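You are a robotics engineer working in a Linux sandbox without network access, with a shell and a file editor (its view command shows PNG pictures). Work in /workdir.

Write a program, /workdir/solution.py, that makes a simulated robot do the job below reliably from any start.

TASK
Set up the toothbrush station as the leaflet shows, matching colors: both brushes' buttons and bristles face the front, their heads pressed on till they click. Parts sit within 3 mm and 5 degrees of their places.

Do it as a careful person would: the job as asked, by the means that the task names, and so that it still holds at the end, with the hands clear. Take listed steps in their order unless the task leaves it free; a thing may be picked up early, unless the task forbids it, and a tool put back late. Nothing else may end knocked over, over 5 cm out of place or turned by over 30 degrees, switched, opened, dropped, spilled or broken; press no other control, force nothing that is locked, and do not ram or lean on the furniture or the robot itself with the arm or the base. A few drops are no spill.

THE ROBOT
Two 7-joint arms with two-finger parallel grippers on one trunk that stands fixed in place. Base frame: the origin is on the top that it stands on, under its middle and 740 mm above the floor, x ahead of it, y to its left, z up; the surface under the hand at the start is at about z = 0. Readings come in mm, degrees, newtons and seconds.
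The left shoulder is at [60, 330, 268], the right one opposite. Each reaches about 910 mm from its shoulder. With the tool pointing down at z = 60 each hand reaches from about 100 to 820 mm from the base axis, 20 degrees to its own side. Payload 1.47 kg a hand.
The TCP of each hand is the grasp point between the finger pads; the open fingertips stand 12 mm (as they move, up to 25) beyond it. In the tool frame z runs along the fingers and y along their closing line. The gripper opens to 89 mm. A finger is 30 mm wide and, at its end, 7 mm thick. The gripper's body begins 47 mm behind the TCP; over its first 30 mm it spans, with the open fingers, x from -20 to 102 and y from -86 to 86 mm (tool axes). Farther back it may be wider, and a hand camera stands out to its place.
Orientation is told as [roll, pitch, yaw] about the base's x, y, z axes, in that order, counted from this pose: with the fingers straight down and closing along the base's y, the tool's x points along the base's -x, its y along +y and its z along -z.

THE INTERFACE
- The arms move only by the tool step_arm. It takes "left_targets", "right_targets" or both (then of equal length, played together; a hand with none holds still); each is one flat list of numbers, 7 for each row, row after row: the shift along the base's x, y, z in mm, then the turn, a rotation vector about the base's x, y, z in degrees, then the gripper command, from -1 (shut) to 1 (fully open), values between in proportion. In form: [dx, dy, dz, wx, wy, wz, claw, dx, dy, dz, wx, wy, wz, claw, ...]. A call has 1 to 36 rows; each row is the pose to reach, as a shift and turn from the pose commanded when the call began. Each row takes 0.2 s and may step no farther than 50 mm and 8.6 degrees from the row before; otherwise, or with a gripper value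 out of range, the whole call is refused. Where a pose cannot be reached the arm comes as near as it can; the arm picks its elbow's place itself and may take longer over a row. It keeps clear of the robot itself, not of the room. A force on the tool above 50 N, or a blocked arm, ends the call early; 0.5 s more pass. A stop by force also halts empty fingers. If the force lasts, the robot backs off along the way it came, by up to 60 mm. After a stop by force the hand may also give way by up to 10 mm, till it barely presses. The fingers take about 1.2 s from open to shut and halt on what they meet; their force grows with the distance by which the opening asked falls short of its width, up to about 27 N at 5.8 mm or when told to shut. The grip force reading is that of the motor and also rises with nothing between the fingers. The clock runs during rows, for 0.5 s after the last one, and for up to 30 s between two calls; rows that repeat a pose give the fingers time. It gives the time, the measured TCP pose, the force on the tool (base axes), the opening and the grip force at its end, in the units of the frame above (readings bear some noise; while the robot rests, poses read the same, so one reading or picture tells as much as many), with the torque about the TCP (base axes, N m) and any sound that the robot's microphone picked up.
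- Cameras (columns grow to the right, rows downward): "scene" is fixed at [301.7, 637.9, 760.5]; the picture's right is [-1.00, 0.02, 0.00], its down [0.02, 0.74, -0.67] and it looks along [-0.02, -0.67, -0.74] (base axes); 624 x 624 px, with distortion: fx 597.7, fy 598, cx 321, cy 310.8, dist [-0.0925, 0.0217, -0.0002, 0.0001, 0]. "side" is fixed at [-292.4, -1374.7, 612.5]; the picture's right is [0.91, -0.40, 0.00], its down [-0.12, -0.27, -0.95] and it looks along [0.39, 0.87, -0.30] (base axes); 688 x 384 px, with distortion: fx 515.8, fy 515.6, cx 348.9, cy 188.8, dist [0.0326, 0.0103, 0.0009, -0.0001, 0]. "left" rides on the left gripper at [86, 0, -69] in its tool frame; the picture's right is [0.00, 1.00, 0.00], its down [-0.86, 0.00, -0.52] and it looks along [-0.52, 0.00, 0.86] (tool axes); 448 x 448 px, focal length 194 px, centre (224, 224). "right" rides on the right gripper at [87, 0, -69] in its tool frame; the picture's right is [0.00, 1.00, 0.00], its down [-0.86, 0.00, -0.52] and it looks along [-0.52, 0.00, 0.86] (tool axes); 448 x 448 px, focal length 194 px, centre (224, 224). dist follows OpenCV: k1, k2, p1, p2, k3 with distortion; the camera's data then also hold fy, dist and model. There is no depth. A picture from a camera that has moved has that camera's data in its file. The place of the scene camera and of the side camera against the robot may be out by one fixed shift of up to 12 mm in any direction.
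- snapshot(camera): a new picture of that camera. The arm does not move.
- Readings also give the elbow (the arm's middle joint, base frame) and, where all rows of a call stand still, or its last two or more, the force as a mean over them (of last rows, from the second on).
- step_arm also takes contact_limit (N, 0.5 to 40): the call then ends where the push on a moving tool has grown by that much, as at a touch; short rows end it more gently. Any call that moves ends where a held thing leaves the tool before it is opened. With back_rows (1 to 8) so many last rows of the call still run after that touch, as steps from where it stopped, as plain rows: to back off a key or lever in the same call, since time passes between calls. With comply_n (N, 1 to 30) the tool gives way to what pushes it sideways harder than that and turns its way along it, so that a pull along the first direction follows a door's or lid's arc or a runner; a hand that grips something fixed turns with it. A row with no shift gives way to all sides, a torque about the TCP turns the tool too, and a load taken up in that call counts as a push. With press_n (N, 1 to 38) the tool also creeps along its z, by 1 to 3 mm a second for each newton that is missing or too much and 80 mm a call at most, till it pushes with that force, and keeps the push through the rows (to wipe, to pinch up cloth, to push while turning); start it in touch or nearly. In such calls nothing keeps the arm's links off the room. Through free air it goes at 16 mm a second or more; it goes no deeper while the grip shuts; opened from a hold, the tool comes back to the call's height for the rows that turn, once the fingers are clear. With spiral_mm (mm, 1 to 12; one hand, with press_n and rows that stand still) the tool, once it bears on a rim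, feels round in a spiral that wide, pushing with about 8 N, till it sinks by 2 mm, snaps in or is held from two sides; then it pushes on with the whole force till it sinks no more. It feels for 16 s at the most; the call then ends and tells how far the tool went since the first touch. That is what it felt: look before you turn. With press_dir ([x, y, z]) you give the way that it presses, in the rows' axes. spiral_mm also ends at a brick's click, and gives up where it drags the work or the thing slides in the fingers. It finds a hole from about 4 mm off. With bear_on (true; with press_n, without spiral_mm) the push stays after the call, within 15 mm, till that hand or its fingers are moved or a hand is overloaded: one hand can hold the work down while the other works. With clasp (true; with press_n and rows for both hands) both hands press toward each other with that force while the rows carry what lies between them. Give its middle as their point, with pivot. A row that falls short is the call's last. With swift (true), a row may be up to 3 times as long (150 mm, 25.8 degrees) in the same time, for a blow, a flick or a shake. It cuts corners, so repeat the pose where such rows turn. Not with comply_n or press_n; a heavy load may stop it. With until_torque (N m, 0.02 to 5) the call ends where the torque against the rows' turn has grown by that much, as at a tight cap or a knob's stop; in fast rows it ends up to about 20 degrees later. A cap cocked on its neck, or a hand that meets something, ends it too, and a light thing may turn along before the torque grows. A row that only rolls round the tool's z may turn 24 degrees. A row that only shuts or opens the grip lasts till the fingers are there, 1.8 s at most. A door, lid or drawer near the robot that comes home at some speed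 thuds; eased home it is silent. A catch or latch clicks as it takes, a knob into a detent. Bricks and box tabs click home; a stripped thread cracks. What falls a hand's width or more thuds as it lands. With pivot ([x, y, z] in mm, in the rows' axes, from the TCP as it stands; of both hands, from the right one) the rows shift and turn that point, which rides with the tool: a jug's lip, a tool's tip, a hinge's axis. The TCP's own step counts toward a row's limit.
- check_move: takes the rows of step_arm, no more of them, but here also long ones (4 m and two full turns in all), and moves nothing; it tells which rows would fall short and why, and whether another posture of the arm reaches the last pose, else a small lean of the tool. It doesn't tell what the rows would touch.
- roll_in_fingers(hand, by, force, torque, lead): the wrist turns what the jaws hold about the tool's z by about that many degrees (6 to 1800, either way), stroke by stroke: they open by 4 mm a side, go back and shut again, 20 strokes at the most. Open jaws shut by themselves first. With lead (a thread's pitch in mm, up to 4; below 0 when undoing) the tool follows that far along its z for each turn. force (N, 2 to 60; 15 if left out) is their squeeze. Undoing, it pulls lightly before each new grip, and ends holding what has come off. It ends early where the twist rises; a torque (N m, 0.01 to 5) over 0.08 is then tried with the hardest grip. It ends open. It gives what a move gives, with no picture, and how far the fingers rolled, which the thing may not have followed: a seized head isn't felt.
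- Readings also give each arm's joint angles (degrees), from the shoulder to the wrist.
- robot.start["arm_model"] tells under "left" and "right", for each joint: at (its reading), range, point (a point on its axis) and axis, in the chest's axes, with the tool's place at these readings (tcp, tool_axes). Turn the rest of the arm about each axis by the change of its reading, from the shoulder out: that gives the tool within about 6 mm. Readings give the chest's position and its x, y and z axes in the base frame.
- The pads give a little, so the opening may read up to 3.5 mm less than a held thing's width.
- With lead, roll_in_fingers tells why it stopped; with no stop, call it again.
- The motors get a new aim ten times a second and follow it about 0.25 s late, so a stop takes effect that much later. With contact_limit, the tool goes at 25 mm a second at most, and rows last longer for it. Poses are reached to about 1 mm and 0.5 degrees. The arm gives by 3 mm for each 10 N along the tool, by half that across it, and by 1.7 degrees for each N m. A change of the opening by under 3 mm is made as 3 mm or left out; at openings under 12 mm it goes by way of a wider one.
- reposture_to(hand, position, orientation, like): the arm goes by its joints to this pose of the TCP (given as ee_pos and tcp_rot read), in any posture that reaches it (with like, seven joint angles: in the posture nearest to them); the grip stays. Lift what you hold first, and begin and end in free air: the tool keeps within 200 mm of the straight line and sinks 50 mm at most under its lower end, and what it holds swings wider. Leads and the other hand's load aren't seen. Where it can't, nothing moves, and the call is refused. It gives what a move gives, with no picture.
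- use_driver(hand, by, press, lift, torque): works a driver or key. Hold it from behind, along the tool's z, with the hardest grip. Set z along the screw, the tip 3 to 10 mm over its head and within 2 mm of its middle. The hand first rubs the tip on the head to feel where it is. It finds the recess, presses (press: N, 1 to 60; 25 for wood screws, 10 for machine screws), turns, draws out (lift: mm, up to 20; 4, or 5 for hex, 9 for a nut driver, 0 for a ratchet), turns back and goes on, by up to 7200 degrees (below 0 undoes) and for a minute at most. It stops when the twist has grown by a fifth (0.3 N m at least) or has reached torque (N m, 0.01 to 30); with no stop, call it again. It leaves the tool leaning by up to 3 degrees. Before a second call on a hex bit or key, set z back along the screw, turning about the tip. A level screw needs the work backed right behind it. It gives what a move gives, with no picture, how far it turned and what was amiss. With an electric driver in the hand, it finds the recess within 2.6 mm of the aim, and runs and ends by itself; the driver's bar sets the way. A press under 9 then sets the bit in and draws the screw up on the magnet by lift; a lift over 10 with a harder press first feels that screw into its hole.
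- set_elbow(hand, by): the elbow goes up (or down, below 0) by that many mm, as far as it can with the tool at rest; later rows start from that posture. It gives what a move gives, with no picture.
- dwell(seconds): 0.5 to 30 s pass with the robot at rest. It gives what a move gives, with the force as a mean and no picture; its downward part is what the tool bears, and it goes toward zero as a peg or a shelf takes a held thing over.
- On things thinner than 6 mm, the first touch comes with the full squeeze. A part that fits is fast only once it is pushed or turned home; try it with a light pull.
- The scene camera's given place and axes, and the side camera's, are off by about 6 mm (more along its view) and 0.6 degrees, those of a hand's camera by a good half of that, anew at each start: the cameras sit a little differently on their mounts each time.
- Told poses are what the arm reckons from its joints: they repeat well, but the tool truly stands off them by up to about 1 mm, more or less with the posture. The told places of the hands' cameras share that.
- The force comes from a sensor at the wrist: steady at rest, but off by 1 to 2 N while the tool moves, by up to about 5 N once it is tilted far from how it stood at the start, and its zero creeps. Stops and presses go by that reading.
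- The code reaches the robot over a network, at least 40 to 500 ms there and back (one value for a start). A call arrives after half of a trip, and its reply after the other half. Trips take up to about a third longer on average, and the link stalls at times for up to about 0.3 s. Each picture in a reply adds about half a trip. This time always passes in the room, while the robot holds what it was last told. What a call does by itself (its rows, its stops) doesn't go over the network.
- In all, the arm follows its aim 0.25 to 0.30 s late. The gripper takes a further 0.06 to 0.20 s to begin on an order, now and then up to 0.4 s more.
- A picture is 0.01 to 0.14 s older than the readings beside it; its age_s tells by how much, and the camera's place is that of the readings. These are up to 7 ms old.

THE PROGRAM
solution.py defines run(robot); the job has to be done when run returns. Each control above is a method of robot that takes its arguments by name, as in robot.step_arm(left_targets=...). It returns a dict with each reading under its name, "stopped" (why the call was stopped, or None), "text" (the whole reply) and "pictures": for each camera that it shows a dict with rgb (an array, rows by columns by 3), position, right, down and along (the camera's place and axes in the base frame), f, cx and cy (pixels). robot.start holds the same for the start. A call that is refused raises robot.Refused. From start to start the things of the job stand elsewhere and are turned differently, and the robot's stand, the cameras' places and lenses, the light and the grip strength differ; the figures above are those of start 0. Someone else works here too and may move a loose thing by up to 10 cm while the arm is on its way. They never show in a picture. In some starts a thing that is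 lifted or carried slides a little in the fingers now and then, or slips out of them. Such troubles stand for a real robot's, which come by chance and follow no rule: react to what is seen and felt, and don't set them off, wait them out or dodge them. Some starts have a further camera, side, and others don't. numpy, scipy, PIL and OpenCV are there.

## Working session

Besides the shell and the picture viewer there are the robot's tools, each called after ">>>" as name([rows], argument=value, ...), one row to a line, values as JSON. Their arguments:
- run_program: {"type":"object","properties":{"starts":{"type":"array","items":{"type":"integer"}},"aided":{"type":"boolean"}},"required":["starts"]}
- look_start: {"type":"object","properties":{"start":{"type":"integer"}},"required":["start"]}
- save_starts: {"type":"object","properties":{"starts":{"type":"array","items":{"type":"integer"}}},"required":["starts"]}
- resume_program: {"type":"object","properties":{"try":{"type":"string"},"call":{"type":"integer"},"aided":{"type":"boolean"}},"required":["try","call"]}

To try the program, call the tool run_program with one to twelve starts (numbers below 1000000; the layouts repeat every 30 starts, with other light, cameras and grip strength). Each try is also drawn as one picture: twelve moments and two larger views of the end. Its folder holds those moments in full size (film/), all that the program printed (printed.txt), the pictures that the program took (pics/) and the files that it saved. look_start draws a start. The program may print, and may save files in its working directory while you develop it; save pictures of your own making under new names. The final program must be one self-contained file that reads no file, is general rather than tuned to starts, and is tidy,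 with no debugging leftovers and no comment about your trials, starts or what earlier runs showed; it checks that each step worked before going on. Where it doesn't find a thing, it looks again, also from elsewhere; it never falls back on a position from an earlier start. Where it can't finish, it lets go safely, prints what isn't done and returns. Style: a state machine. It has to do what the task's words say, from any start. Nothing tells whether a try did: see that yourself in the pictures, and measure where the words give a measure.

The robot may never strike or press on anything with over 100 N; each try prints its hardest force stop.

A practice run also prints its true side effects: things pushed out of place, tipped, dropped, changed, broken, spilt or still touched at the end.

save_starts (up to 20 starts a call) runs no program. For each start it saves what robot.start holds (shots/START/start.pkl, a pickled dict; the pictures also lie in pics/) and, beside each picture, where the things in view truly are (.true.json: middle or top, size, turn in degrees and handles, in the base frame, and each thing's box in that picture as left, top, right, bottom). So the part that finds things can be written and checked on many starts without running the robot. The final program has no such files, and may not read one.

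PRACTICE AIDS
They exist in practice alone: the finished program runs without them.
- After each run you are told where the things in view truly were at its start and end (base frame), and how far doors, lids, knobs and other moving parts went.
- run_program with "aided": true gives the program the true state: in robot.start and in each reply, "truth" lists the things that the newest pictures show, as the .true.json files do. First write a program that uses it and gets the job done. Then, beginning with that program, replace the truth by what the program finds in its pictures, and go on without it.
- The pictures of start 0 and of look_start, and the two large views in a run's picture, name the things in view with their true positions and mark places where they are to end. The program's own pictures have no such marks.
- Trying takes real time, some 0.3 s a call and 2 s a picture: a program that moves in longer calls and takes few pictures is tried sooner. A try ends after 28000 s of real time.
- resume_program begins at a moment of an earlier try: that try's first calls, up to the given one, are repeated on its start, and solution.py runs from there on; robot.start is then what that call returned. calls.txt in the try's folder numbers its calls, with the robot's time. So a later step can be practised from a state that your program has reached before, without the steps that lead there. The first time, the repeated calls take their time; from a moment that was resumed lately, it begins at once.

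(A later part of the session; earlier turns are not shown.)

```bash
cd /workdir; cat src/d_scene.py
```

```text
# ---------------------------------------------------------------------- where things are

# How far a held part may be off in the tool frame: as it was gripped, and after sliding between the pads.
GRIPPED = (1, 0.3, 0.7, 0.7, 2.5, 3)
SLID = (4, 0.3, 6, 0.7, 8, 5)
# How far the base, and a part that stands in its seat, may be from where they were seen last.
STEADY = (0.7, 0.7, 0.4, 0.05, 0.05, 0.2)
SEATED = (2, 2, 0.5, 1, 1, 4)

# How far a part is from its seat: short of it along the way in, beside that way, leaning and spun.
Offset = namedtuple("Offset", "short beside lean spun")


def square(centre, half):
    return centre[:2] - half, centre[:2] + half


class Scene:
    """The board, the base and the parts, each with its pose once it has been found."""

    def __init__(self):
        self.board, self.base = make_board(), make_base()
        self.parts = make_parts(self.base)
        self.last_seen, self.alarms, self.walls, self.pegs = {}, [], [], []

    def known(self, *but):
        return [t for t in (self.board, self.base, *self.parts) if t.pose is not None and t not in but]

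    def missing(self):
        """The things to be looked for, the largest first."""
        return sorted((t for t in (self.base, *self.parts) if t.pose is None), key=lambda t: (bool(t.seat), -t.key.radius))

    def unknown_height(self):
        """How high the things reach whose places are not known."""
        adrift = [part.pose[2, 3] + part.high[2] for part in self.parts if part.placed and self.base.pose is None]
        return max([0] + adrift + [STANDING + thing.high[2] for thing in self.missing()])

    def floor(self, point):
        """The height of what a thing at this place stands on."""
        if self.base.pose is not None and (abs(apply(inverse(self.base.pose), point)[:2]) < (50, 130)).all():
            return self.base.pose[2, 3] + BASE_TOP
        return BOARD_TOP * (abs(apply(inverse(self.board.pose), point)[:2]) < BOARD_HALF).all()

    def seat_pose(self, part):
        """Where a part belongs, facing the base's front."""
        return pose(apply(part.seat.on.pose, part.seat.at)) @ pose(-self.base.pose[:3, 3]) @ self.base.pose

    def offset(self, part, place):
        local = inverse(self.seat_pose(part)) @ place
        short = -local[:3, 3] @ part.seat.way
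        return Offset(short, np.linalg.norm(local[:3, 3] + short * part.seat.way), lean(local),
                      abs(lean_and_yaw(local)[1]) * part.faced)

    def is_engaged(self, part):
        """Whether a part has begun to enter its seat."""
        if part.seat.on.pose is None or self.base.pose is None:
            return False
        off = self.offset(part, part.pose)
        return -4 < off.short < part.seat.length - 2 and off.beside < 5 and off.lean < 7

    def stage_pose(self, part):
        """Where a part that slides in is first laid on the board, before its slot."""
        return self.seat_pose(part) @ pose(-part.seat.way * part.seat.hover - Z * part.seat.at[2])

    def is_staged(self, part):
        if not part.slides or self.base.pose is None:
            return False
        return distance(part.pose, self.stage_pose(part)) < 9 and angle_between(part.pose, self.stage_pose(part)) < 6

    def is_in_place(self, part, slack=0.0):
        if not self.is_engaged(part) or part.clicks and not part.clicked:
            return False
        off = self.offset(part, part.pose)
        return max(abs(off.short), off.beside) < 3 + slack and max(off.lean, off.spun) < 3.5 + slack + 3 * part.clicks

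    def is_bare(self, part):
        """Whether a part is not under the cover."""
        covers = [t for t in self.known(part) if t.key.material == "lid"]
        return all(np.linalg.norm((cover.centre - part.centre)[:2]) > 25 for cover in covers)

    def forget(self, thing):
        """Drops a thing's pose. Parts that are seated keep theirs, and follow once the base is found again."""
        self.last_seen[thing] = thing.pose
        thing.pose, thing.holder, thing.placed, thing.pivot = None, None, False, thing.middle

    def carry_along(self, before):
        """Moves the seated parts as the base has moved from this pose."""
        for part in self.parts:
            if part.placed:
                part.pose = self.base.pose @ inverse(before) @ part.pose

    def find_board(self, views):
        self.board.pose, evidence = pose((350, 0, BOARD_TOP)), Evidence(views, [])
        for spread in (90, 40):
            evidence.climb(self.board, (spread, spread, 0, 0, 0, spread / 20), 6)
        if fit({self.board: LEVEL}, views, [self.board], reaches=(12, 8, 5, 3))[self.board].share < 0.15:
            self.board.pose = None

    def calibrate(self, views, things, reaches):
        """Fits the cameras' mounts together with these things."""
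        cameras = list({view.camera: None for view in views})
        doubts = {thing: LEVEL if lean(thing.pose) < 1 else ANYHOW for thing in things}
        fit(doubts, views, self.known(), cameras, reaches)
        self.refine(self.board, views, LEVEL, (6, 3))
        self.walls = make_walls(self.board)

    def refine(self, thing, views, doubt, reaches=(5, 3, 1.5)):
        """Fits one thing and says how well it matches, leaving the views as they were."""
        sways = [view.sway for view in views]
        match = fit({thing: doubt}, views, self.known(), reaches=reaches)[thing]
        for view, sway in zip(views, sways):
            view.sway = sway
        return match

    def settle(self, thing, views, floor):
        """Fits a guess at a thing's pose and gives its match. What nearly stands is taken to stand."""
        if thing is not self.base and (len(views) > 2 or lean(thing.pose) > 1 or thing.lit):
            match = self.refine(thing, views, ANYHOW, (6, 4, 3, 2))
            rise = np.radians(lean(thing.pose)) * np.ptp(thing.corners[:, :2], axis=0).max()
            if rise > 3.5 or abs(thing.pose[2, 3] - floor) > 5:
                return match
            thing.pose = pose((*thing.centre[:2], floor), Z * lean_and_yaw(thing.pose)[1]) @ pose(-thing.middle * (1, 1, 0))
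        return self.refine(thing, views, LEVEL, (6, 3, 1.5))

    def guesses(self, thing, evidence, area):
        """Batches of guesses at a thing's pose, each with its floor: standing first, then in every way it can rest."""
        top = BOARD_TOP + BASE_TOP
        rests = [[(STANDING, 0)], [(BOARD_TOP, 90), (BOARD_TOP, 180), (0, 0), (0, 90), (top, 0), (top, 90)]]
        if thing.lit:
            yield [(STANDING, guess) for guess in evidence.line_guesses(thing, area, STANDING, 3)]
        for ways in rests if thing.seat else rests[:1]:
            found = [(score, floor, guess) for floor, tilt in ways
                     for score, guess in evidence.colour_guesses(thing, area, floor, tilt, 2)]
            if thing.seat and thing.seat.on.pose is not None and self.base.pose is not None:
                seat = self.seat_pose(thing)
                found.append((evidence.of_poses(thing, seat[None])[0][0], seat[2, 3], seat))
            found.sort(key=lambda guess: -guess[0])
            yield [(floor, evidence.improved(thing, guess)) for _, floor, guess in found[:len(ways) // 2 + 2]]

    def locate(self, thing, views, area, wary=False):
        """Looks for a thing in an area and says whether it was found. When wary, a leaning pose has to match well."""
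        evidence, best, found = Evidence(views, self.known(thing)), 0.75 if wary else 0.68, None
        for batch in self.guesses(thing, evidence, area):
            for floor, thing.pose in batch:
                match = self.settle(thing, views, floor)
                score = match.share + evidence.agreement(thing)
                share, length = (0.62, 100) if wary and lean(thing.pose) > 1 else (0.42, 40)
                inside = np.allclose(np.clip(thing.centre[:2], *area), thing.centre[:2], atol=30)
                if inside and match.share > share and match.length > length and score > best:
                    best, found = score, thing.pose
            if best > 0.9:
                break
        thing.pose = found
        if found is None:
            return False
        if thing.tapered and (lean(found) > 45 or thing in self.last_seen):
            self.best_fit(thing, views, ANYHOW if 1 < lean(found) < 179 else LEVEL, thing.reversed)
        elif thing.sand is not None and lean(found) > 120:
            thing.pose = thing.reversed
        elif thing.sand is not None and lean(found) > 60:
            evidence.right_end(thing)
        if not thing.faced:
            tilt, way = lean(thing.pose), np.degrees(np.arctan2(thing.pose[1, 2], thing.pose[0, 2]))
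            thing.pose = pose(thing.pose[:3, 3]) @ spin(Z, way * (tilt > 1)) @ spin(Y, tilt)
        if thing.seat:
            thing.placed = self.is_in_place(thing, 1.5)
        elif thing in self.last_seen:
            self.carry_along(self.last_seen[thing])
        return True

    def best_fit(self, thing, views, doubt, *others):
        """Fits a thing from its pose and from these others, searching narrowly and widely, and keeps the best."""
        tries = []
        for thing.pose, reaches in itertools.product((thing.pose, *others), ((2.5, 1.5), (7, 4, 2.5, 1.5))):
            tries.append((self.refine(thing, views, doubt, reaches), thing.pose))
        match, thing.pose = max(tries, key=lambda each: each[0].share)
        return match

    def confirm(self, thing, view, doubt):
        """Measures a thing afresh; False if the view doesn't show it where it is thought to be.

        A mark near the axis tells little of a small spin, so such a spin is believed only in part.
        """
        before, evidence = thing.pose, Evidence([view], self.known(thing))
        if thing.mark:
            self.best_fit(thing, [view], doubt)
            evidence.face(thing, 0.06)
        others = [thing.reversed] if thing.tapered and lean(before) > 45 else []
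        if self.best_fit(thing, [view], doubt, *others).share < 0.4 or evidence.agreement(thing) < -0.25:
            thing.pose = before
            return False
        if thing.mark:
            spun, noise = lean_and_yaw(inverse(before) @ thing.pose)[1], 40 / thing.mark.middle[0]
            thing.pose = thing.pose @ spin(Z, -spun * noise ** 2 / (spun ** 2 + noise ** 2))
        return True

    def distrust(self, thing, view):
        """Forgets a thing that a view doesn't show in its place, unless such a view has misled about it before."""
        if any(other is thing and distance(place, thing.pose) < 4 and distance(tool, view.tool) < 25
               for other, place, tool in self.alarms):
            return False
        self.alarms.append((thing, thing.pose, view.tool))
        self.forget(thing)
        return True

    def has_left(self, thing, view, evidence):
        """Whether a view shows that a thing is no longer where it was. The base is checked the most closely."""
        if thing is not self.base and not evidence.denies(thing):
            return False
        before = thing.pose
        match = self.best_fit(thing, [view], LEVEL)
        shifted = distance(before, thing.pose) > 3 or angle_between(before, thing.pose) > 1.5
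        thing.pose = before
        if thing is self.base:
            return match.length > 200 and match.share < 0.42 or match.length > 400 and shifted
        return match.share < 0.55

    def notice_moves(self, view):
        """Forgets each thing that a view shows to have left its place, and says whether there was one."""
        evidence = Evidence([view], self.known())
        gone = [t for t in self.known(self.board) if not t.holder and self.has_left(t, view, evidence)]
        return any([self.distrust(thing, view) for thing in gone])

    def search(self, views, area, wary):
        """Brings all up to date from views of an area: what has left, where the base is, and what was missing."""
        for view in views:
            self.notice_moves(view)
        before = self.base.pose
        if before is not None:
            match = self.best_fit(self.base, views, LEVEL)
            if match.length < 1500 or match.share < 0.7:
                self.base.pose = before
            self.carry_along(before)
        for thing in self.missing():
            self.locate(thing, views, area, wary)

    def measure_held(self, part, hold, view):
        """Measures how a part sits in the fingers, against its seat; False if the view doesn't show it there."""
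        gripped, evidence = part.pose, Evidence([view], self.known(part))
        best, start, doubt, twist = 0, gripped, None, np.r_[np.ones(5), 0.03 if hold.flat else 1]
        for spread, handicap in ((None, 0), ((4, 0, 6, 0, 6, 5), 0.1), ((10, 0, 14, 0, 30, 10), 0.2)):
            part.pose, trial = gripped, twist * (SLID if spread else GRIPPED)
            if spread:
                evidence.climb(part, twist * spread, 6)
            match = self.refine(part, [view], trial, (4, 2.5, 1.5))
            score = match.share + 0.5 * evidence.agreement(part) - handicap
            if match.share > 0.35 and score > best:
                best, start, doubt = score, part.pose if spread else gripped, trial
        part.pose = start
        if best:
            self.fit_against_seat(part, doubt, view)
        return best > 0

    def fit_against_seat(self, part, doubt, view):
        """Fits a held part and its seat together. The base keeps its pose: what it seems to be off is the hand's."""
        before = self.base.pose
        fit({part: doubt, part.seat.on: SEATED, self.base: STEADY}, [view], self.known(), reaches=(4, 2.5, 1.5))
        back, self.base.pose = before @ inverse(self.base.pose), before
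        part.pose = inverse(view.tool) @ back @ view.tool @ part.pose
        if part.clicks:
            part.seat.on.pose = back @ part.seat.on.pose
```

```bash
cd /workdir; cat src/e_arms.py
```

```text
# ---------------------------------------------------------------------- the arms

WIDE_OPEN = 88.8
ROWS_A_CALL = 36
BEHIND_TOOL = (0, 0, -246.8)


class Halted(Exception):
    """A move through free air ended before its goal."""


def rows_through(start, path, stride):
    """Poses along a path, no farther apart than one row may go."""
    rows = []
    for goal in path:
        count = int(np.ceil(max(distance(start, goal) / stride, angle_between(start, goal) / 8, 1)))
        rows += [blend(start, goal, (i + 1) / count) for i in range(count)]
        start = goal
    return rows


class Arm:
    """One arm with its gripper and camera. It keeps track of the pose that is commanded: its aim."""

    def __init__(self, robot, readings, name, side):
        self.robot, self.readings, self.name, self.side = robot, readings, name, side
        self.shoulder = np.add(readings["chest position"], readings["arm_model"][name]["point"][1])
        self.camera = Camera()
        self.aim, self.opening = self.tool, self.gap

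    @property
    def tool(self):
        roll, pitch, yaw = self.readings[self.name + "_tcp_rot"]
        return tool_pose(self.readings[self.name + "_ee_pos"], yaw, pitch, roll)

    @property
    def gap(self):
        return self.readings[self.name + "_finger_gap"]

    def wrist(self, tool):
        """For a tool pose: where the forearm ends, and the axis of the joint there."""
        behind = apply(tool, BEHIND_TOOL)
        axis = unit(np.cross(tool[:3, 2], behind - self.shoulder))
        return behind + 76 * np.cross(tool[:3, 2], axis), axis

    def wrist_room(self, tool, cloud):
        """The gap between the wrist's housing and a cloud of points."""
        middle, axis = self.wrist(tool)
        along = np.clip((cloud - middle) @ axis, -60, 60)
        return np.linalg.norm(cloud - middle - along[:, None] * axis, axis=1).min(initial=np.inf) - 50

    def posture(self, tool):
        """For a tool pose: its tip, its yaw without wrapping, how far the wrist is wound, and the arm's stretch."""
        tip, yaw = lean_and_yaw(tool @ DOWN)
        x, y, _ = apply(tool, BEHIND_TOOL) - self.shoulder
        bearing = np.degrees(np.arctan2(y, x))
        winding = nearest_turn(self.side * (yaw - bearing), 165)
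        return tip, bearing + self.side * winding, winding, np.linalg.norm(self.wrist(tool)[0] - self.shoulder)

    def strain(self, tool):
        """How hard a tool pose is for this arm; inf if it is out of reach."""
        tip, _, winding, stretch = self.posture(tool)
        if not 145 < stretch < 635:
            return np.inf
        return (np.linalg.norm(tip) / 8 + max(0, 12 - winding, winding - 320) / 3
                + max(0, 200 - stretch, stretch - 480) / 15 + max(0, self.shoulder[0] - apply(tool, BEHIND_TOOL)[0]))

    def sweep(self, start, goal, stride, present=False):
        """Poses from start to goal, with the wrist turning the way that its range allows."""
        (tip0, yaw0, winding, _), (tip1, yaw1, _, _) = self.posture(start), self.posture(goal)
        if present:
            wound = self.readings[self.name + "_joint angles"][6] + 180
            yaw0 += self.side * (nearest_turn(winding, wound) - winding)
        count = int(max(distance(start, goal) / stride, np.linalg.norm([*tip1 - tip0, yaw1 - yaw0]) / 7.5)) + 1
        return [pose(start[:3, 3] * (1 - s) + goal[:3, 3] * s, tip0 * (1 - s) + tip1 * s)
                @ spin(Z, yaw0 * (1 - s) + yaw1 * s) @ DOWN for s in np.linspace(0, 1, count + 1)]

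    def targets(self, rows):
        claw = float(np.clip(2 * self.opening / WIDE_OPEN - 1, -1, 1))
        flat = [float(v) for row in rows for v in (*(row - self.aim)[:3, 3], *turn_between(self.aim, row), claw)]
        return {self.name + "_targets": flat}

    def reachable(self, rows):
        """How many of these poses, one after the other, the robot expects to reach."""
        try:
            short = re.search(r"fall short\D*(\d+)", self.robot.check_move(**self.targets(rows))["text"])
        except self.robot.Refused:
            return len(rows) - 1
        return int(short[1]) - 1 if short else len(rows)

    def reaches(self, goal):
        rows = self.sweep(self.aim, goal, 50, present=True)[5::5] + [goal]
        return self.reachable(rows) == len(rows)

    def play(self, rows, **options):
        reply = self.robot.step_arm(**self.targets(rows), **options)
        self.readings.update(reply)
        self.aim = rows[-1]
        return reply

    def move(self, path, stride=45):
        """Goes along a path through free air."""
        rows = rows_through(self.aim, path + path[-1:], stride)
        while rows:
            count = next((i for i, row in enumerate(rows) if i == ROWS_A_CALL or angle_between(self.aim, row) > 165), None)
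            stopped = self.play(rows[:count])["stopped"]
            rows = rows[count:] if count else []
            if stopped or distance(self.aim, self.tool) > 8 or angle_between(self.aim, self.tool) > 4:
                self.aim = self.tool
                raise Halted
        self.take_stock()

    def take_stock(self):
        """With nothing pushing on the tool, it stands where it was sent."""
        self.aim = blend(self.aim, self.tool, np.clip(distance(self.aim, self.tool) / 2, 0.3, 1))

    def push(self, path, limit, stride=4):
        """Feels its way along a short path till the push has grown by limit newtons, and gives the reply."""
        start, goal = [self.aim, *path][-2:]
        way = (goal - start)[:3, 3]
        rows = rows_through(self.aim, path, max(stride, np.linalg.norm(way) / 24))
        reply = self.play(rows[:ROWS_A_CALL], contact_limit=limit)
        if reply["stopped"]:
            on_the_way = blend(start, goal, (self.tool - start)[:3, 3] @ way / max(way @ way, 1e-6))
            self.aim = on_the_way if distance(on_the_way, self.tool) < 3 else self.tool
        elif "out of reach" in reply["text"]:
            self.aim = self.tool
        return reply

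    def set_opening(self, opening):
        """Opens or shuts the fingers, after easing off any push that is left."""
        if distance(self.aim, self.tool) > 2:
            self.play([self.tool] * 2)
        self.opening = opening
        self.play([self.aim])
        if opening:
            self.take_stock()

    def lift_elbow(self):
        height = self.readings[self.name + "_elbow"][2]
        if height < 380:
            try:
                self.readings.update(self.robot.set_elbow(hand=self.name, by=480 - height))
            except self.robot.Refused:
                pass
```

```bash
cd /workdir; cat src/f_plan.py
```

```text
# ---------------------------------------------------------------------- planning

PITCHES = (0, *(sign * pitch for pitch in (10, 20, 30, 45, 60, 75, 90, 105, 120, 135) for sign in (1, -1)))
STEEPEST = 62
AMPLE = 25.0
CRUISE = 225

# Where a part is to go: its pose there, the way in and the distances of a Seat, a cost and the spins allowed.
Goal = namedtuple("Goal", "pose way length hover cost spins")


class Plan(namedtuple("Plan", "arm part hold grip opening goal spin release")):
    """How an arm takes a part and brings it to a goal.

    The grip is the tool's pose in the part's frame. The fingers are at opening before and at release after.
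    A part may be given a spin on the way.
    """

    @property
    def end(self):
        return self.goal.pose @ spin(Z, self.spin) @ self.grip


class Shape:
    """What moves with a tool: the gripper at some opening and, as a box, a part that it holds."""

    def __init__(self, opening, part=None, held=None, hand=True):
        solids = list(gripper(round(opening))) if hand else []
        if part:
            solids.append(block(*zip(part.low, part.high), "hidden", place=held, step=50))
        self.normals, self.offsets = np.vstack([s.normals for s in solids]), np.concatenate([s.offsets for s in solids])
        self.starts = np.cumsum([0] + [len(s.offsets) for s in solids[:-1]])
        self.points = np.vstack([points for s in solids for points in (s.corners, s.points)])
        self.low, self.high = self.points.min(0) - AMPLE, self.points.max(0) + AMPLE

    def clearance(self, tools, cloud, walls=(), enough=0.0):
        """The least gap, over these tool poses, to a cloud of points and to walls. It gives up below enough."""
        least = AMPLE
        for tool in tools:
            local = apply(inverse(tool), cloud)
            local = local[((local > self.low) & (local < self.high)).all(1)]
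            if len(local):
                least = min(least, np.maximum.reduceat(local @ self.normals.T - self.offsets, self.starts, 1).min())
            points = apply(tool, self.points)
            least = min([least] + [wall.room(points).min() for wall in walls])
            if least < enough:
                break
        return least


bare_hand = lru_cache(None)(Shape)


@lru_cache(None)
def grips(part):
    """Each way to hold a part: the hold, the tool's pose in the part's frame and a cost."""
    return [(hold, pose(hold.at) @ spin(Z, yaw) @ spin(Y, pitch) @ DOWN @ pose(Z * (hold.depth - tip_reach(hold.width))),
             hold.cost + abs(nearest_turn(2 * yaw)) / 40 * part.faced + abs(pitch) / (8 if pitch > 0 else 12))
            for hold in part.holds for yaw in hold.yaws or range(0, 360, 15) for pitch in PITCHES]


def backed(tool, by):
    return tool @ pose(-Z * by)


def raised(tool, by):
    return pose(Z * by) @ tool


def bite(part, grip, opening):
    """How far the fingertips go past the part's nearest point."""
    return tip_reach(opening) - apply(inverse(grip), part.corners)[:, 2].min()


def look_distance(part, grip, opening):
    """From how far back the hand looks at a part before it takes it."""
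    return max(75, bite(part, grip, opening) + 45)


def fingerprint(tool):
    return tuple(np.round(tool[:3] * (8, 8, 8, 0.2) + 0.01).flat)


def crowding(clearance):
    return max(0, 9 - clearance)


class Planner:
    """Chooses grips and paths that keep clear of all that is known."""

    def __init__(self, scene, arms, make_way):
        self.scene, self.arms, self.make_way = scene, arms, make_way
        self.failures, self.out_of_reach = Counter(), set()

    def cloud(self, things):
        clouds = [apply(t.pose, t.cloud()) for t in things if t is not self.scene.board and not t.holder]
        return np.vstack([np.zeros((0, 3)), *clouds, *(peg + Z * z for peg in self.scene.pegs for z in range(0, 15, 3))])

    @cached_property
    def posts(self):
        """The arms' own feet and the mast between them, drawn large: near them the robot may not reach a pose."""
        posts = [lathe([(0, 72), (330, 72)], "hidden", pose(arm.shoulder * (1, 1, 0)), 12) for arm in self.arms]
        return posts + [block((-60, 100), (-45, 45), (0, 130), "hidden", step=500)]

    def shape(self, arm):
        held = next((part for part in self.scene.parts if part.holder is arm), None)
        return Shape(max(arm.gap, arm.opening), held, held and held.pose)

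    def clear_above(self, arm, tool):
        """The lowest pose from this one up that the arm reaches and that is well clear of all, or None."""
        shape, cloud = self.shape(arm), self.cloud(self.scene.known())
        higher = (raised(tool, by) for by in range(0, 200, 20))
        return next((t for t in higher if arm.strain(t) < 20 and shape.clearance([t], cloud, self.scene.walls) > 22), None)

    def route(self, arm, goal, lowest, stride):
        """A path from where the arm is: up, across at the lowest height that is clear, and down to the goal."""
        shape = self.shape(arm)
        cloud, sweep, best = self.cloud(self.scene.known()), arm.sweep(arm.aim, goal, stride, present=True), None
        lowest = max(lowest, min(arm.aim[2, 3], goal[2, 3]), self.scene.unknown_height() + 45)
        for height in np.arange(lowest, 460, 15):
            path = [raised(tool, max(0, height - tool[2, 3])) for tool in sweep]
            clearance = shape.clearance(path, cloud, self.scene.walls, best[0] if best else 0)
            if best is None or clearance > best[0]:
                best = clearance if np.isfinite([arm.strain(tool) for tool in path]).all() else min(clearance, 5), path
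            if best[0] > 20:
                break
        path = best[1] if best else sweep
        return [path[0], *path, path[-1], goal]

    def seat_goals(self, part):
        seat = part.seat
        way = self.scene.base.pose[:3, :3] @ seat.way
        spins = [0] if part.faced else range(0, 360, 15)
        return [Goal(raised(self.scene.seat_pose(part), seat.lift), way, seat.length, seat.hover, 0, spins)]

    def stage_goals(self, part):
        return [Goal(self.scene.stage_pose(part), -Z, 0, 20, 0, [0])]

    def free_goals(self, part, near, turn=SAME, shunned=()):
        """Free places on the board to set a part down, turned like this and away from the shunned points."""
        grid = np.array([(x, y, 0) for x in range(-120, 121, 20) for y in range(-340, 341, 20)])
        spots = apply(self.scene.board.pose, grid)
        lane = apply(self.scene.base.pose, [(x, y, 0) for x in (-90, -130) for y in (-50, 0, 50)])
        taken = np.vstack([self.cloud(self.scene.known(part))[::5], lane])[:, :2]
        room = np.linalg.norm(spots[:, None, :2] - taken, axis=2).min(1) - np.ptp(apply(turn, part.corners)[:, :2], axis=0).max() / 2
        costs = np.where(room > 25, np.maximum(0, 70 - room) / 3 + np.linalg.norm(spots - near, axis=1) / 40, np.inf)
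        for point in shunned:
            costs[np.linalg.norm((spots - point)[:, :2], axis=1) < 140] = np.inf
        rest = pose((*-apply(turn, part.middle)[:2], 0.5 - apply(turn, part.corners)[:, 2].min())) @ turn
        goals = []
        while len(goals) < 4 and np.isfinite(costs).any():
            best = costs.argmin()
            goals.append(Goal(pose(spots[best]) @ rest, -Z, 0, 25, costs[best], [0] if lean(turn) else range(0, 360, 30)))
            costs[np.linalg.norm(spots - spots[best], axis=1) < 70] = np.inf
        return goals

    def lying_goals(self, part, near):
        """Free places and ways to lay a part down from which it can then be stood up."""
        place = part.holder.tool @ part.pose if part.holder else part.pose
        roll = np.degrees(np.arctan2(place[2, 1], -place[2, 0])) * (45 < lean(place) < 135) * part.faced
        turns = [spin(Z, way) @ spin(Y, 90) @ spin(Z, roll) for way in (180, 135, 225, 90, 270)]
        return [goal for turn in turns for goal in self.free_goals(part, near, turn)
                if (distance(goal.pose, place) > 40 or angle_between(goal.pose, place) > 30)
                and self.can_stand_up(part, goal.pose)]

    def can_stand_up(self, part, place):
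        """Whether an arm has room to take a part at this pose from its top end."""
        kept, part.pose = part.pose, place
        cloud = self.cloud(self.scene.known(part))
        from_top = [(cost, plan) for cost, plan in self.takings(part) if plan.grip[2, 2] < -0.6 and cost < 70]
        found = any(list(self.openings(plan, cloud)) for _, plan in sorted(from_top, key=lambda way: way[0])[:6])
        part.pose = kept
        return found

    def takings(self, part):
        """Each way for an arm to come at a part as it rests, with a cost."""
        floor = self.scene.floor(part.centre)
        for hold, grip, cost in grips(part):
            tool = part.pose @ grip
            if tool[2, 2] > -np.cos(np.radians(STEEPEST)) or abs(tool[2, 1]) > 0.3:
                continue
            tips = [(x, y * (hold.width / 2 + 14), tip_reach(hold.width)) for x in (-15, 15) for y in (-1, 1)]
            lowest, height = apply(tool, tips)[:, 2].min(), apply(part.pose, hold.at)[2]
            if lowest < floor + 2.5:
                tool, lowest = raised(tool, floor + 2.5 - lowest), floor + 2.5
            lever = abs(hold.at[2] - part.middle[2]) * np.sin(np.radians(lean(part.pose)))
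            if lowest < height - 2:
                for arm in self.arms:
                    total = cost + 0.3 * lever + 30 * abs(tool[2, 1]) + self.failures[part, arm, hold]
                    total += arm.strain(tool) + max(0, -arm.side * tool[1, 3]) / 40
                    total += abs(arm.posture(tool)[1] - arm.posture(arm.aim)[1]) / 200
                    yield total, Plan(arm, part, hold, inverse(part.pose) @ tool, *[None] * 4)

    def openings(self, plan, cloud):
        """The taking with the opening that keeps best clear of all else, if one does."""
        tool, options = plan.part.pose @ plan.grip, []
        squeeze = 5 - bare_hand(round(plan.hold.width)).clearance([tool], cloud[:0], self.posts)
        margins = [(16, 0), (9, 3)] + [(5, 12)] * (lean(plan.part.pose) > 45)
        for margin, cost in margins if squeeze < 32 and plan.arm.wrist_room(tool, cloud) > 0 else ():
            opening = min(plan.hold.width + margin, WIDE_OPEN)
            way = [backed(tool, by) for by in np.arange(0, look_distance(plan.part, plan.grip, opening), 12)]
            clearance = bare_hand(round(opening)).clearance(way, cloud, enough=2.5)
            if clearance >= 2.5 and self.fits(plan, opening, way):
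                options.append((cost + crowding(clearance) + max(0, squeeze) / 2, plan._replace(opening=opening)))
        lift = [raised(tool, by) for by in range(0, 200, 20)]
        if options and bare_hand(round(plan.hold.width)).clearance(lift, cloud, enough=2) >= 2:
            yield min(options, key=lambda option: option[0])

    def fits(self, plan, opening, way):
        """Whether the open hand passes the part itself and the walls."""
        own = apply(plan.part.pose, plan.part.cloud())
        return bare_hand(round(opening)).clearance(way[:1], own, self.scene.walls, 1) >= 1

    def bringings(self, plan, goals):
        """The plan with each goal and each spin that the part may have there, with a cost.

        A round part with a mark is seated only from a grip in which the camera sees the mark.
        """
        part, arm = plan.part, plan.arm
        if part.mark and not plan.hold.flat and plan.grip[0, 0] > -0.3:
            goals = [goal for goal in goals if not goal.length]
        start = arm.posture(arm.aim if part.holder else part.pose @ plan.grip)[1]
        for goal in goals:
            for angle in goal.spins:
                tool = goal.pose @ spin(Z, angle) @ plan.grip
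                if tool[2, 2] < -np.cos(np.radians(STEEPEST)):
                    yaw = arm.posture(tool)[1]
                    facing = abs(nearest_turn(angle if part.faced else yaw)) / 45
                    yield goal.cost + arm.strain(tool) + abs(yaw - start) / 60 + facing, plan._replace(goal=goal, spin=angle)

    def releases(self, plan, cloud):
        """The plan with the way of letting go that keeps best clear of all else, if one does."""
        goal, width, walls = plan.goal, plan.hold.width, self.scene.walls
        way_in = [pose(-goal.way * out) @ plan.end for out in np.arange(0, goal.hover + 20, 15)]
        way_out = [backed(plan.end, by) for by in range(0, 80, 15)]
        own = apply(inverse(plan.grip), plan.part.cloud())
        own = apply(plan.end, own[abs(own[:, 1]) > width / 2 + 1])
        for margin, cost in ((14, 0), (20, 1), (8, 2)) if plan.arm.wrist_room(plan.end, cloud) > 0 else ():
            hand = bare_hand(round(width + margin))
            clearance = hand.clearance(way_out, cloud, walls, 1.5)
            if min(clearance, hand.clearance(way_out, own), bare_hand(round(width)).clearance(way_in, cloud, walls)) >= 1.5:
                yield cost + crowding(clearance) / 2, plan._replace(release=min(width + margin, WIDE_OPEN))
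                return

    def is_in_reach(self, plan):
        """Asks the robot whether the arm can follow a plan, and remembers the end of it that can't be reached."""
        arm, part, end = plan.arm, plan.part, plan.end
        start = arm.aim if part.holder else part.pose @ plan.grip
        keys = [(arm, fingerprint(tool)) for tool in (start, end)]
        if self.out_of_reach.intersection(keys):
            return False
        self.make_way(arm)
        hover, fetch = pose(-plan.goal.way * plan.goal.hover) @ end, []
        if not part.holder:
            look = backed(start, look_distance(part, plan.grip, plan.opening))
            above = raised(look, max(0, CRUISE - look[2, 3]))
            fetch = arm.sweep(arm.aim, above, 50, present=True)[5::5] + [above, look, start, raised(start, 100)]
        rows = fetch + arm.sweep(raised(start, 100), raised(hover, 50), 50, bool(part.holder))[5::5] + [hover, end]
        reached = arm.reachable(rows)
        if reached < len(rows):
            self.out_of_reach.add(keys[reached >= len(fetch)])
        return reached == len(rows)

    def plan(self, part, goals, limit, held=None):
        """The best plan that costs no more than limit, or None. With held, that plan's grip is kept."""
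        cloud, order, released = self.cloud(self.scene.known(part)), itertools.count(), {}
        queue = [(cost, next(order), 0, plan) for cost, plan in self.takings(part)] if not held else [(0, -1, 1, held)]
        heapq.heapify(queue)
        self.out_of_reach.clear()
        while queue and queue[0][0] <= limit and len(self.out_of_reach) < 60:
            cost, _, stage, plan = heapq.heappop(queue)
            if stage == 0:
                onward = self.openings(plan, cloud)
            elif stage == 1:
                onward = self.bringings(plan, goals)
            elif stage == 2:
                key = fingerprint(plan.end), plan.hold
                if key not in released:
                    released[key] = [(more, done.release) for more, done in self.releases(plan, cloud)]
                onward = [(more, plan._replace(release=release)) for more, release in released[key]]
            elif self.is_in_reach(plan):
                return plan
            else:
                onward = []
            for more, further in onward:
                heapq.heappush(queue, (cost + more, next(order), stage + 1, further))
        return None

    def in_the_way(self, part):
        """The loose parts that stand near a part or near its way into the seat, the nearest first."""
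        seat, box = part.seat, Shape(0, part, SAME, hand=False)
        way_in = [self.scene.seat_pose(part) @ pose(-seat.way * out) for out in np.arange(0, seat.hover + 20, 15)]
        gaps = {}
        for other in self.scene.known(part, self.scene.board, self.scene.base):
            if not other.placed:
                cloud = apply(other.pose, other.cloud())
                gaps[other] = (box.clearance(way_in, cloud) - AMPLE * 0.6,
                               min(np.linalg.norm(cloud - at, axis=1).min() for at in (part.centre, way_in[0][:3, 3])))
        return ([other for other, (gap, _) in gaps.items() if gap < 0],
                sorted((other for other, (_, gap) in gaps.items() if gap < 90), key=lambda other: gaps[other][1]))

    def next_step(self, part):
        """A plan that seats a part or, failing that, one that makes it easier: it or a neighbour is set elsewhere."""
        blocking, near = self.in_the_way(part)
        ready = not part.slides or self.scene.is_staged(part) or self.scene.is_engaged(part)
        goals = self.seat_goals(part) if ready else self.stage_goals(part)

        def aside(thing, limit=150):
            shunned = () if thing is part else (part.centre, self.scene.seat_pose(part)[:3, 3])
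            return self.plan(thing, self.free_goals(thing, thing.centre, shunned=shunned), limit)

        def onward():
            plan = self.plan(part, goals, 30)
            if plan or lean(part.pose) < 20:
                return plan
            return aside(part, 85) or self.plan(part, self.lying_goals(part, part.centre), 120)

        def hinders(other):
            kept, other.pose = other.pose, None
            try:
                return onward()
            finally:
                other.pose = kept

        def plans():
            yield from map(aside, blocking)
            yield onward()
            yield from map(aside, filter(hinders, near))
            yield self.plan(part, goals, 90)
            yield from map(aside, near)
            yield aside(part)

        return next(filter(None, plans()), None)
```

```bash
cd /workdir; cat src/g_job.py
```

```text
# ---------------------------------------------------------------------- the job

TOUCH = 6
PRESSES = (16, 24, 32)
TRIES_A_PART = 16

# Where a hand stands to look the board over, from the base and toward its own side: x, y, z, yaw, pitch.
OUTLOOKS = ((-100, 250, 260, 15, 0), (-160, 110, 235, 5, -25), (-40, 60, 235, 90, 0), (-60, 190, 240, 170, 0))
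# Where it stands to look round one place.
CLOSE_LOOKS = ((-40, 0, 225, 20, 0), (0, -40, 225, 90, 0), (40, 0, 225, 170, 0))
# Where a part that meets its seat's rim is tried next, in mm along and across the line of sight.
HOPS = 1.8 * np.array([(0, 0), (0, 0), (1, 0), (-1, 0), (0.5, 0.9), (-0.5, -0.9), (0.5, -0.9), (-0.5, 0.9), (2, 0),
                       (-2, 0), (0, 0), (1.5, 0.9), (-1.5, -0.9), (1.5, -0.9), (-1.5, 0.9), (3, 0), (-3, 0)])


class Job:
    """The state machine. Each state is a method that gives the next state, or None at the end."""

    def __init__(self, robot):
        self.robot, readings = robot, dict(robot.start)
        self.arms = [Arm(robot, readings, "right", -1), Arm(robot, readings, "left", 1)]
        self.scene = Scene()
        self.planner = Planner(self.scene, self.arms, self.make_way)
        self.views = [self.view(arm, robot.start["pictures"][arm.name]) for arm in self.arms]
        self.plan, self.pickup, self.ending, self.surveyed = None, 0, False, False
        self.tries, self.searches, self.setbacks = Counter(), Counter(), Counter()

    def run(self):
        state = self.find_station
        while state:
            try:
                state = state()
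            except (Halted, self.robot.Refused):
                state = self.recover

    # ------------------------------------------------------------------ what the states share

    @property
    def held(self):
        return next((part for part in self.scene.parts if part.holder), None)

    def view(self, arm, picture):
        return View(arm.camera, picture, arm.tool, [(gripper(round(each.gap)), each.tool) for each in self.arms])

    def look(self, arm):
        reply = self.robot.snapshot(camera=arm.name)
        arm.readings.update(reply)
        return self.view(arm, reply["pictures"][arm.name])

    def park(self, arm):
        rest = tool_pose((330, 470 * arm.side, 380), 50 * arm.side)
        if distance(arm.aim, rest) > 10:
            arm.move(self.planner.route(arm, rest, CRUISE, 45))

    def make_way(self, arm):
        self.park(next(other for other in self.arms if other is not arm))

    def go(self, arm, goal, lowest=CRUISE, stride=45):
        """Brings a hand to a pose, with the other arm out of its way."""
        self.make_way(arm)
        arm.move(self.planner.route(arm, goal, lowest, stride), stride)
        arm.lift_elbow()

    def views_round(self, arm, centre, outlooks):
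        """Pictures from those of these places round a centre that the arm reaches."""
        for x, y, z, yaw, pitch in outlooks:
            at = centre[0] + x, centre[1] + y * arm.side, max(z, self.scene.unknown_height() + 50)
            tool = tool_pose(at, yaw * arm.side, pitch)
            tool = self.planner.clear_above(arm, tool)
            self.make_way(arm)
            if tool is not None and arm.reaches(tool):
                self.go(arm, tool)
                yield self.look(arm)

    def goal(self):
        """The plan's goal; a seat is taken from where it was seen last."""
        return self.planner.seat_goals(self.plan.part)[0] if self.plan.goal.length else self.plan.goal

    def tool_at(self, out):
        """The tool's pose with the held part so far out from its goal."""
        goal = self.goal()
        return pose(-goal.way * out) @ goal.pose @ spin(Z, self.plan.spin) @ inverse(self.plan.part.pose)

    def still_out(self):
        return float((self.tool_at(0) - self.plan.arm.tool)[:3, 3] @ self.goal().way)

    def has_slipped(self):
        return self.plan.arm.gap < min(self.plan.hold.width / 2, 9)

    def let_go(self, opening):
        """Opens the fingers, leaves the part where they held it, and draws the hand back."""
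        arm, part = self.plan.arm, self.plan.part
        if part.holder:
            part.pose, part.holder, part.pivot = arm.tool @ part.pose, None, part.middle
        arm.set_opening(opening)
        arm.move([backed(arm.aim, 15), backed(arm.aim, 72)], 25)

    # ------------------------------------------------------------------ finding things

    def find_station(self):
        """Finds the board and the base in the first pictures, or else in further ones from high up."""
        scene = self.scene
        for arm in (*self.arms, None):
            scene.find_board(self.views)
            if scene.board.pose is not None and any(scene.locate(scene.base, views, square(scene.board.centre, BOARD_HALF))
                                                    for views in (self.views, *([view] for view in self.views))):
                scene.calibrate(self.views, [scene.board, scene.base], (10, 6, 3, 1.5))
                return self.survey
            if arm:
                arm.move([tool_pose((300, 170 * arm.side, 380))])
                self.views.append(self.look(arm))
        return self.finish

    def survey(self):
        """Looks the board over with each hand, learns how the cameras sit, and finds the parts."""
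        scene = self.scene
        for arm in self.arms:
            self.views += self.views_round(arm, scene.base.centre, OUTLOOKS)
        scene.find_board(self.views)
        scene.calibrate(self.views, [scene.base], (10, 6, 3, 1.5))
        for part in scene.missing():
            scene.locate(part, self.views, square(scene.board.centre, BOARD_HALF + (70, 30)))
        scene.calibrate(self.views, scene.known(scene.board), (2.5, 1.5))
        scene.pegs = [part.pose[:3, 3] for part in scene.known() if part.name.endswith("head")]
        self.surveyed = True
        return self.choose

    def find(self):
        """Looks for a missing thing: round where it was seen last, then all over the board."""
        scene = self.scene
        thing = min(scene.missing(), key=lambda t: self.searches[t])
        busy = self.held and self.held.holder
        self.searches[thing] += 1
        if thing in scene.last_seen and self.searches[thing] == 1:
            centre, half = apply(scene.last_seen[thing], thing.middle), 200
            arm = min(self.arms, key=lambda a: a.strain(tool_pose((*centre[:2], CRUISE), 90 * a.side)) + 6 * (a is busy))
            views = list(self.views_round(arm, centre, CLOSE_LOOKS))
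        else:
            centre, half = scene.board.centre + (40 - 45 * self.searches[thing] % 90, 0, 0), BOARD_HALF + 130
            views = [view for arm in self.arms for view in self.views_round(arm, centre, OUTLOOKS)]
        if views:
            scene.search(views, square(centre, half), wary=self.searches[thing] < 3)
        self.searches = Counter({lost: self.searches[lost] for lost in scene.missing()})
        if self.held and self.searches[scene.base] > 3:
            scene.base.pose = scene.last_seen[scene.base]
            return self.give_up
        return self.replan if self.held else self.choose

    # ------------------------------------------------------------------ one part

    def choose(self):
        """Plans for the first part in the leaflet's order that is not in its place."""
        scene = self.scene
        part = next((part for part in scene.parts if not part.placed), None)
        if self.ending:
            return self.finish
        needed = [thing for thing in scene.missing() if thing in (part, scene.base)]
        if any(self.searches[thing] < (4 if thing in needed else 2) for thing in scene.missing()):
            return self.find
        if part is None:
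            return self.inspect
        self.tries[part] += 1
        self.setbacks.clear()
        if needed or self.tries[part] > TRIES_A_PART:
            return self.finish
        self.plan = self.planner.next_step(part)
        if self.plan:
            return self.approach
        self.tries[part] += 5
        scene.forget(part)
        return self.find

    def approach(self):
        """Looks at the part from close by, and again just before the fingers pass it, as it may have been moved."""
        plan, arm, part, scene = self.plan, self.plan.arm, self.plan.part, self.scene
        arm.opening = plan.opening
        self.go(arm, backed(part.pose @ plan.grip, look_distance(part, plan.grip, plan.opening)))
        view = self.look(arm)
        if not self.is_still_there(view) or scene.notice_moves(view):
            return self.choose
        if scene.is_staged(part):
            part.pose = pose((*part.pose[:2, 3], scene.base.pose[2, 3])) @ upright(pose(-part.pose[:3, 3]) @ part.pose)
        measured = part.pose
        arm.move([backed(measured @ plan.grip, bite(part, plan.grip, plan.opening) + out) for out in (35, 10)], 25)
        if not self.is_still_there(self.look(arm)):
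            return self.choose
        part.pose = measured
        return self.grasp

    def is_still_there(self, view):
        """Measures the part that is to be taken, and says whether the plan for it holds.

        Its spin doesn't matter if it is taken where it is round, only to be set down elsewhere.
        """
        plan, part, before = self.plan, self.plan.part, self.plan.part.pose
        if not self.scene.confirm(part, view, LEVEL):
            return not self.scene.distrust(part, view)
        if part.mark and not plan.hold.flat and not plan.goal.length:
            part.pose = part.pose @ spin(Z, -lean_and_yaw(inverse(before) @ part.pose)[1])
        return distance(before, part.pose) < 5 and angle_between(before, part.pose) < 12

    def grasp(self):
        """Feels its way down to the part, shuts the fingers and checks their gap."""
        plan, arm, part = self.plan, self.plan.arm, self.plan.part
        tool, ready = part.pose @ plan.grip, self.scene.is_engaged(part) or self.scene.is_staged(part)
        arm.push([tool], TOUCH)
        held = inverse(arm.tool) @ part.pose
        if distance(arm.tool, tool) < 3:
            arm.set_opening(0)
        if abs(arm.gap - plan.hold.width) > (min(0.9 + 0.2 * self.planner.failures[part, arm, plan.hold], 4) if plan.hold.flat else 4):
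            self.planner.failures[part, arm, plan.hold] += 4
            self.scene.forget(part)
            self.let_go(plan.opening)
            return self.choose
        part.pose, part.holder, part.pivot = pose(-Y * apply(held, plan.hold.at)[1]) @ held, arm, np.array(plan.hold.at, float)
        self.pickup = arm.aim[2, 3]
        return self.insert if ready and plan.goal.length else self.carry

    def carry(self):
        """Lifts the part clear and brings it before its goal."""
        lowest, self.pickup = self.pickup + 35, 0
        self.go(self.plan.arm, raised(self.tool_at(self.goal().hover), 20 * (1 + self.goal().way[2])), lowest, 30)
        return self.lose if self.has_slipped() else self.align

    def align(self):
        """Measures the part in the fingers and its goal in one picture."""
        plan, scene = self.plan, self.scene
        view = self.look(plan.arm)
        if self.has_slipped():
            return self.lose
        if scene.notice_moves(view):
            return self.replan
        if not scene.measure_held(plan.part, plan.hold, view):
            return self.put_down if plan.goal.length else self.insert
        grip = inverse(plan.part.pose)
        return self.replan if distance(grip, plan.grip) > 6 or angle_between(grip, plan.grip) > 5 else self.insert

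    def replan(self):
        """Plans anew for the held part, after it has slid or something has moved."""
        plan, scene = self.plan, self.scene
        if any(not self.searches[thing] for thing in scene.missing()) or scene.base.pose is None:
            return self.find
        self.setbacks["replan"] += 1
        if not plan.goal.length or self.setbacks["replan"] > 6 or plan.part.seat.on.pose is None:
            return self.put_down
        held = plan._replace(grip=inverse(plan.part.pose))
        self.plan = self.planner.plan(plan.part, self.planner.seat_goals(plan.part), 90, held) or plan
        return self.put_down if self.plan is plan else self.carry

    def put_down(self):
        """Plans to set the held part down at a free place, to be taken afresh; at the worst just as it is held."""
        plan, part, planner = self.plan._replace(grip=inverse(self.plan.part.pose)), self.plan.part, self.planner
        place = plan.arm.tool @ part.pose
        self.setbacks["put down"] += 1
        as_held = planner.free_goals(part, place[:3, 3], pose(-place[:3, 3]) @ place)
        if self.setbacks["put down"] > 3 or not as_held:
            self.lower()
            self.scene.forget(part)
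            return self.choose
        plans = (planner.plan(part, goals(part, place[:3, 3]), 120, plan)
                 for goals in (planner.free_goals, planner.lying_goals))
        self.plan = next(filter(None, plans), plan._replace(goal=as_held[0], spin=0))
        return self.carry

    def insert(self):
        """Feels the part into its seat, or down onto the board."""
        plan, arm, goal = self.plan, self.plan.arm, self.goal()
        sight = unit(np.cross(goal.way, np.cross(arm.tool[:3, :3] @ (-0.5, 0, 0.87), goal.way)))
        hop = pose(HOPS[self.setbacks["rim"]] @ (sight, np.cross(goal.way, sight)) * bool(goal.length))
        start, reply = max(self.still_out(), 2), {"stopped": None}
        if plan.part.slides and start > goal.length > 0:
            arm.move([hop @ self.tool_at(start)], 10)
            start = goal.length - 10
            reply = arm.push([hop @ self.tool_at(start)], TOUCH / 2, 1)
        for stretch in ((start, -5), (-20,)):
            if not reply["stopped"]:
                reply = arm.push([hop @ self.tool_at(out) for out in stretch], TOUCH)
        plan.part.clicked |= plan.part.clicks and has_clicked(reply)
        if self.has_slipped():
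            return self.lose
        if goal.length and self.still_out() > (3 if plan.part.slides else goal.length - 3.5):
            return self.back_off
        return self.press if goal.length and plan.part.clicks else self.release

    def back_off(self):
        """The part has met its seat's rim: that tells how far it hangs out, and it is tried a little aside."""
        arm, part, goal = self.plan.arm, self.plan.part, self.goal()
        early = self.still_out() - goal.length
        if 2 < early < 15:
            part.pose = inverse(arm.tool) @ pose(goal.way * early) @ arm.tool @ part.pose
        self.setbacks["rim"] += 1
        spent = self.setbacks["rim"] == len(HOPS)
        afresh = spent or early >= 15 or not HOPS[self.setbacks["rim"]].any()
        arm.move([pose(-goal.way * max(5, (goal.hover - self.still_out()) * afresh)) @ arm.aim], 20)
        if spent:
            self.setbacks["rim"] = 0
            return self.put_down
        if self.setbacks["rim"] == len(HOPS) // 2 + 2:
            self.scene.forget(self.scene.base)
            return self.find
        return self.align if afresh else self.insert

    def press(self):
        """Presses a head on, harder each time, till it clicks."""
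        arm, part = self.plan.arm, self.plan.part
        for limit in PRESSES:
            if not part.clicked:
                deeper = max(self.still_out(), 0) + 0.3 * limit + 2.5
                part.clicked = has_clicked(arm.push([pose(self.goal().way * deeper) @ arm.aim], limit))
        return self.release

    def release(self):
        plan, goal = self.plan, self.goal()
        self.let_go(plan.release)
        rest = self.scene.seat_pose(plan.part) if goal.length else goal.pose
        shift = (rest - plan.part.pose)[:3, 3]
        plan.part.pose = pose(shift * np.maximum(abs(goal.way), Z).round()) @ plan.part.pose
        return self.verify

    def verify(self):
        """Looks whether the part has stayed where it was put, and is in its place."""
        part, scene = self.plan.part, self.scene
        view = self.look(self.plan.arm)
        if scene.confirm(part, view, SEATED if self.plan.goal.length else LEVEL):
            part.placed = scene.is_in_place(part, min(1.5, 0.5 * (self.tries[part] - 1)))
        else:
            scene.forget(part)
        scene.notice_moves(view)
        return self.choose

    def lose(self):
        """The part has left the fingers."""
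        arm, part = self.plan.arm, self.plan.part
        part.pose, arm.opening = arm.tool @ part.pose, self.plan.release
        self.scene.forget(part)
        arm.set_opening(arm.opening)
        return self.choose

    # ------------------------------------------------------------------ trouble, and the end

    def recover(self):
        """A move was stopped, fell short or was refused."""
        self.tries["halts"] += 1
        if self.held:
            with suppress(self.robot.Refused):
                self.plan.arm.set_opening(0)
            if self.has_slipped():
                return self.lose
        if self.tries["halts"] > 15:
            return self.give_up
        if self.held:
            self.setbacks["halt"] += 1
            return self.carry if self.setbacks["halt"] == 1 else self.put_down
        if self.plan:
            self.planner.failures[self.plan.part, self.plan.arm, self.plan.hold] += 8
            with suppress(Halted, self.robot.Refused):
                self.park(self.plan.arm)
        return self.choose if self.surveyed else self.find_station

    def give_up(self):
        """Sets down what is held before it ends."""
        first, self.ending = not self.ending, True
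        return self.put_down if first and self.held else self.finish

    def inspect(self):
        """A last look at the whole station from the front."""
        scene, arm = self.scene, self.plan.arm
        for view in self.views_round(arm, scene.base.centre, [(-170, 0, 250, 10, -25)]):
            if not scene.notice_moves(view):
                for part in scene.parts:
                    if part.placed and scene.is_bare(part) and scene.confirm(part, view, SEATED):
                        part.placed = scene.is_in_place(part, 1.5)
        self.tries["inspections"] += 1
        done = all(part.placed for part in scene.parts) and not scene.missing()
        return self.finish if done or self.tries["inspections"] > 3 else self.choose

    def finish(self):
        """Lowers and lets go of what is still held, takes the hands away and tells what is not done."""
        for step in (self.lower, *(partial(self.park, arm) for arm in self.arms)):
            with suppress(Halted, self.robot.Refused):
                step()
        left = [part.name for part in self.scene.parts if not part.placed]
        print("Not in place: " + ", ".join(left) if left else "The toothbrush station is set up.")

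    def lower(self):
        if self.held:
            arm = self.held.holder
            for _ in range(4):
                if arm.push([raised(arm.aim, -90)], TOUCH)["stopped"]:
                    break
            self.let_go(self.plan.release)


def has_clicked(reply):
    return bool(re.search("snap|click", str(reply.get("heard"))))


def run(robot):
    Job(robot).run()
```

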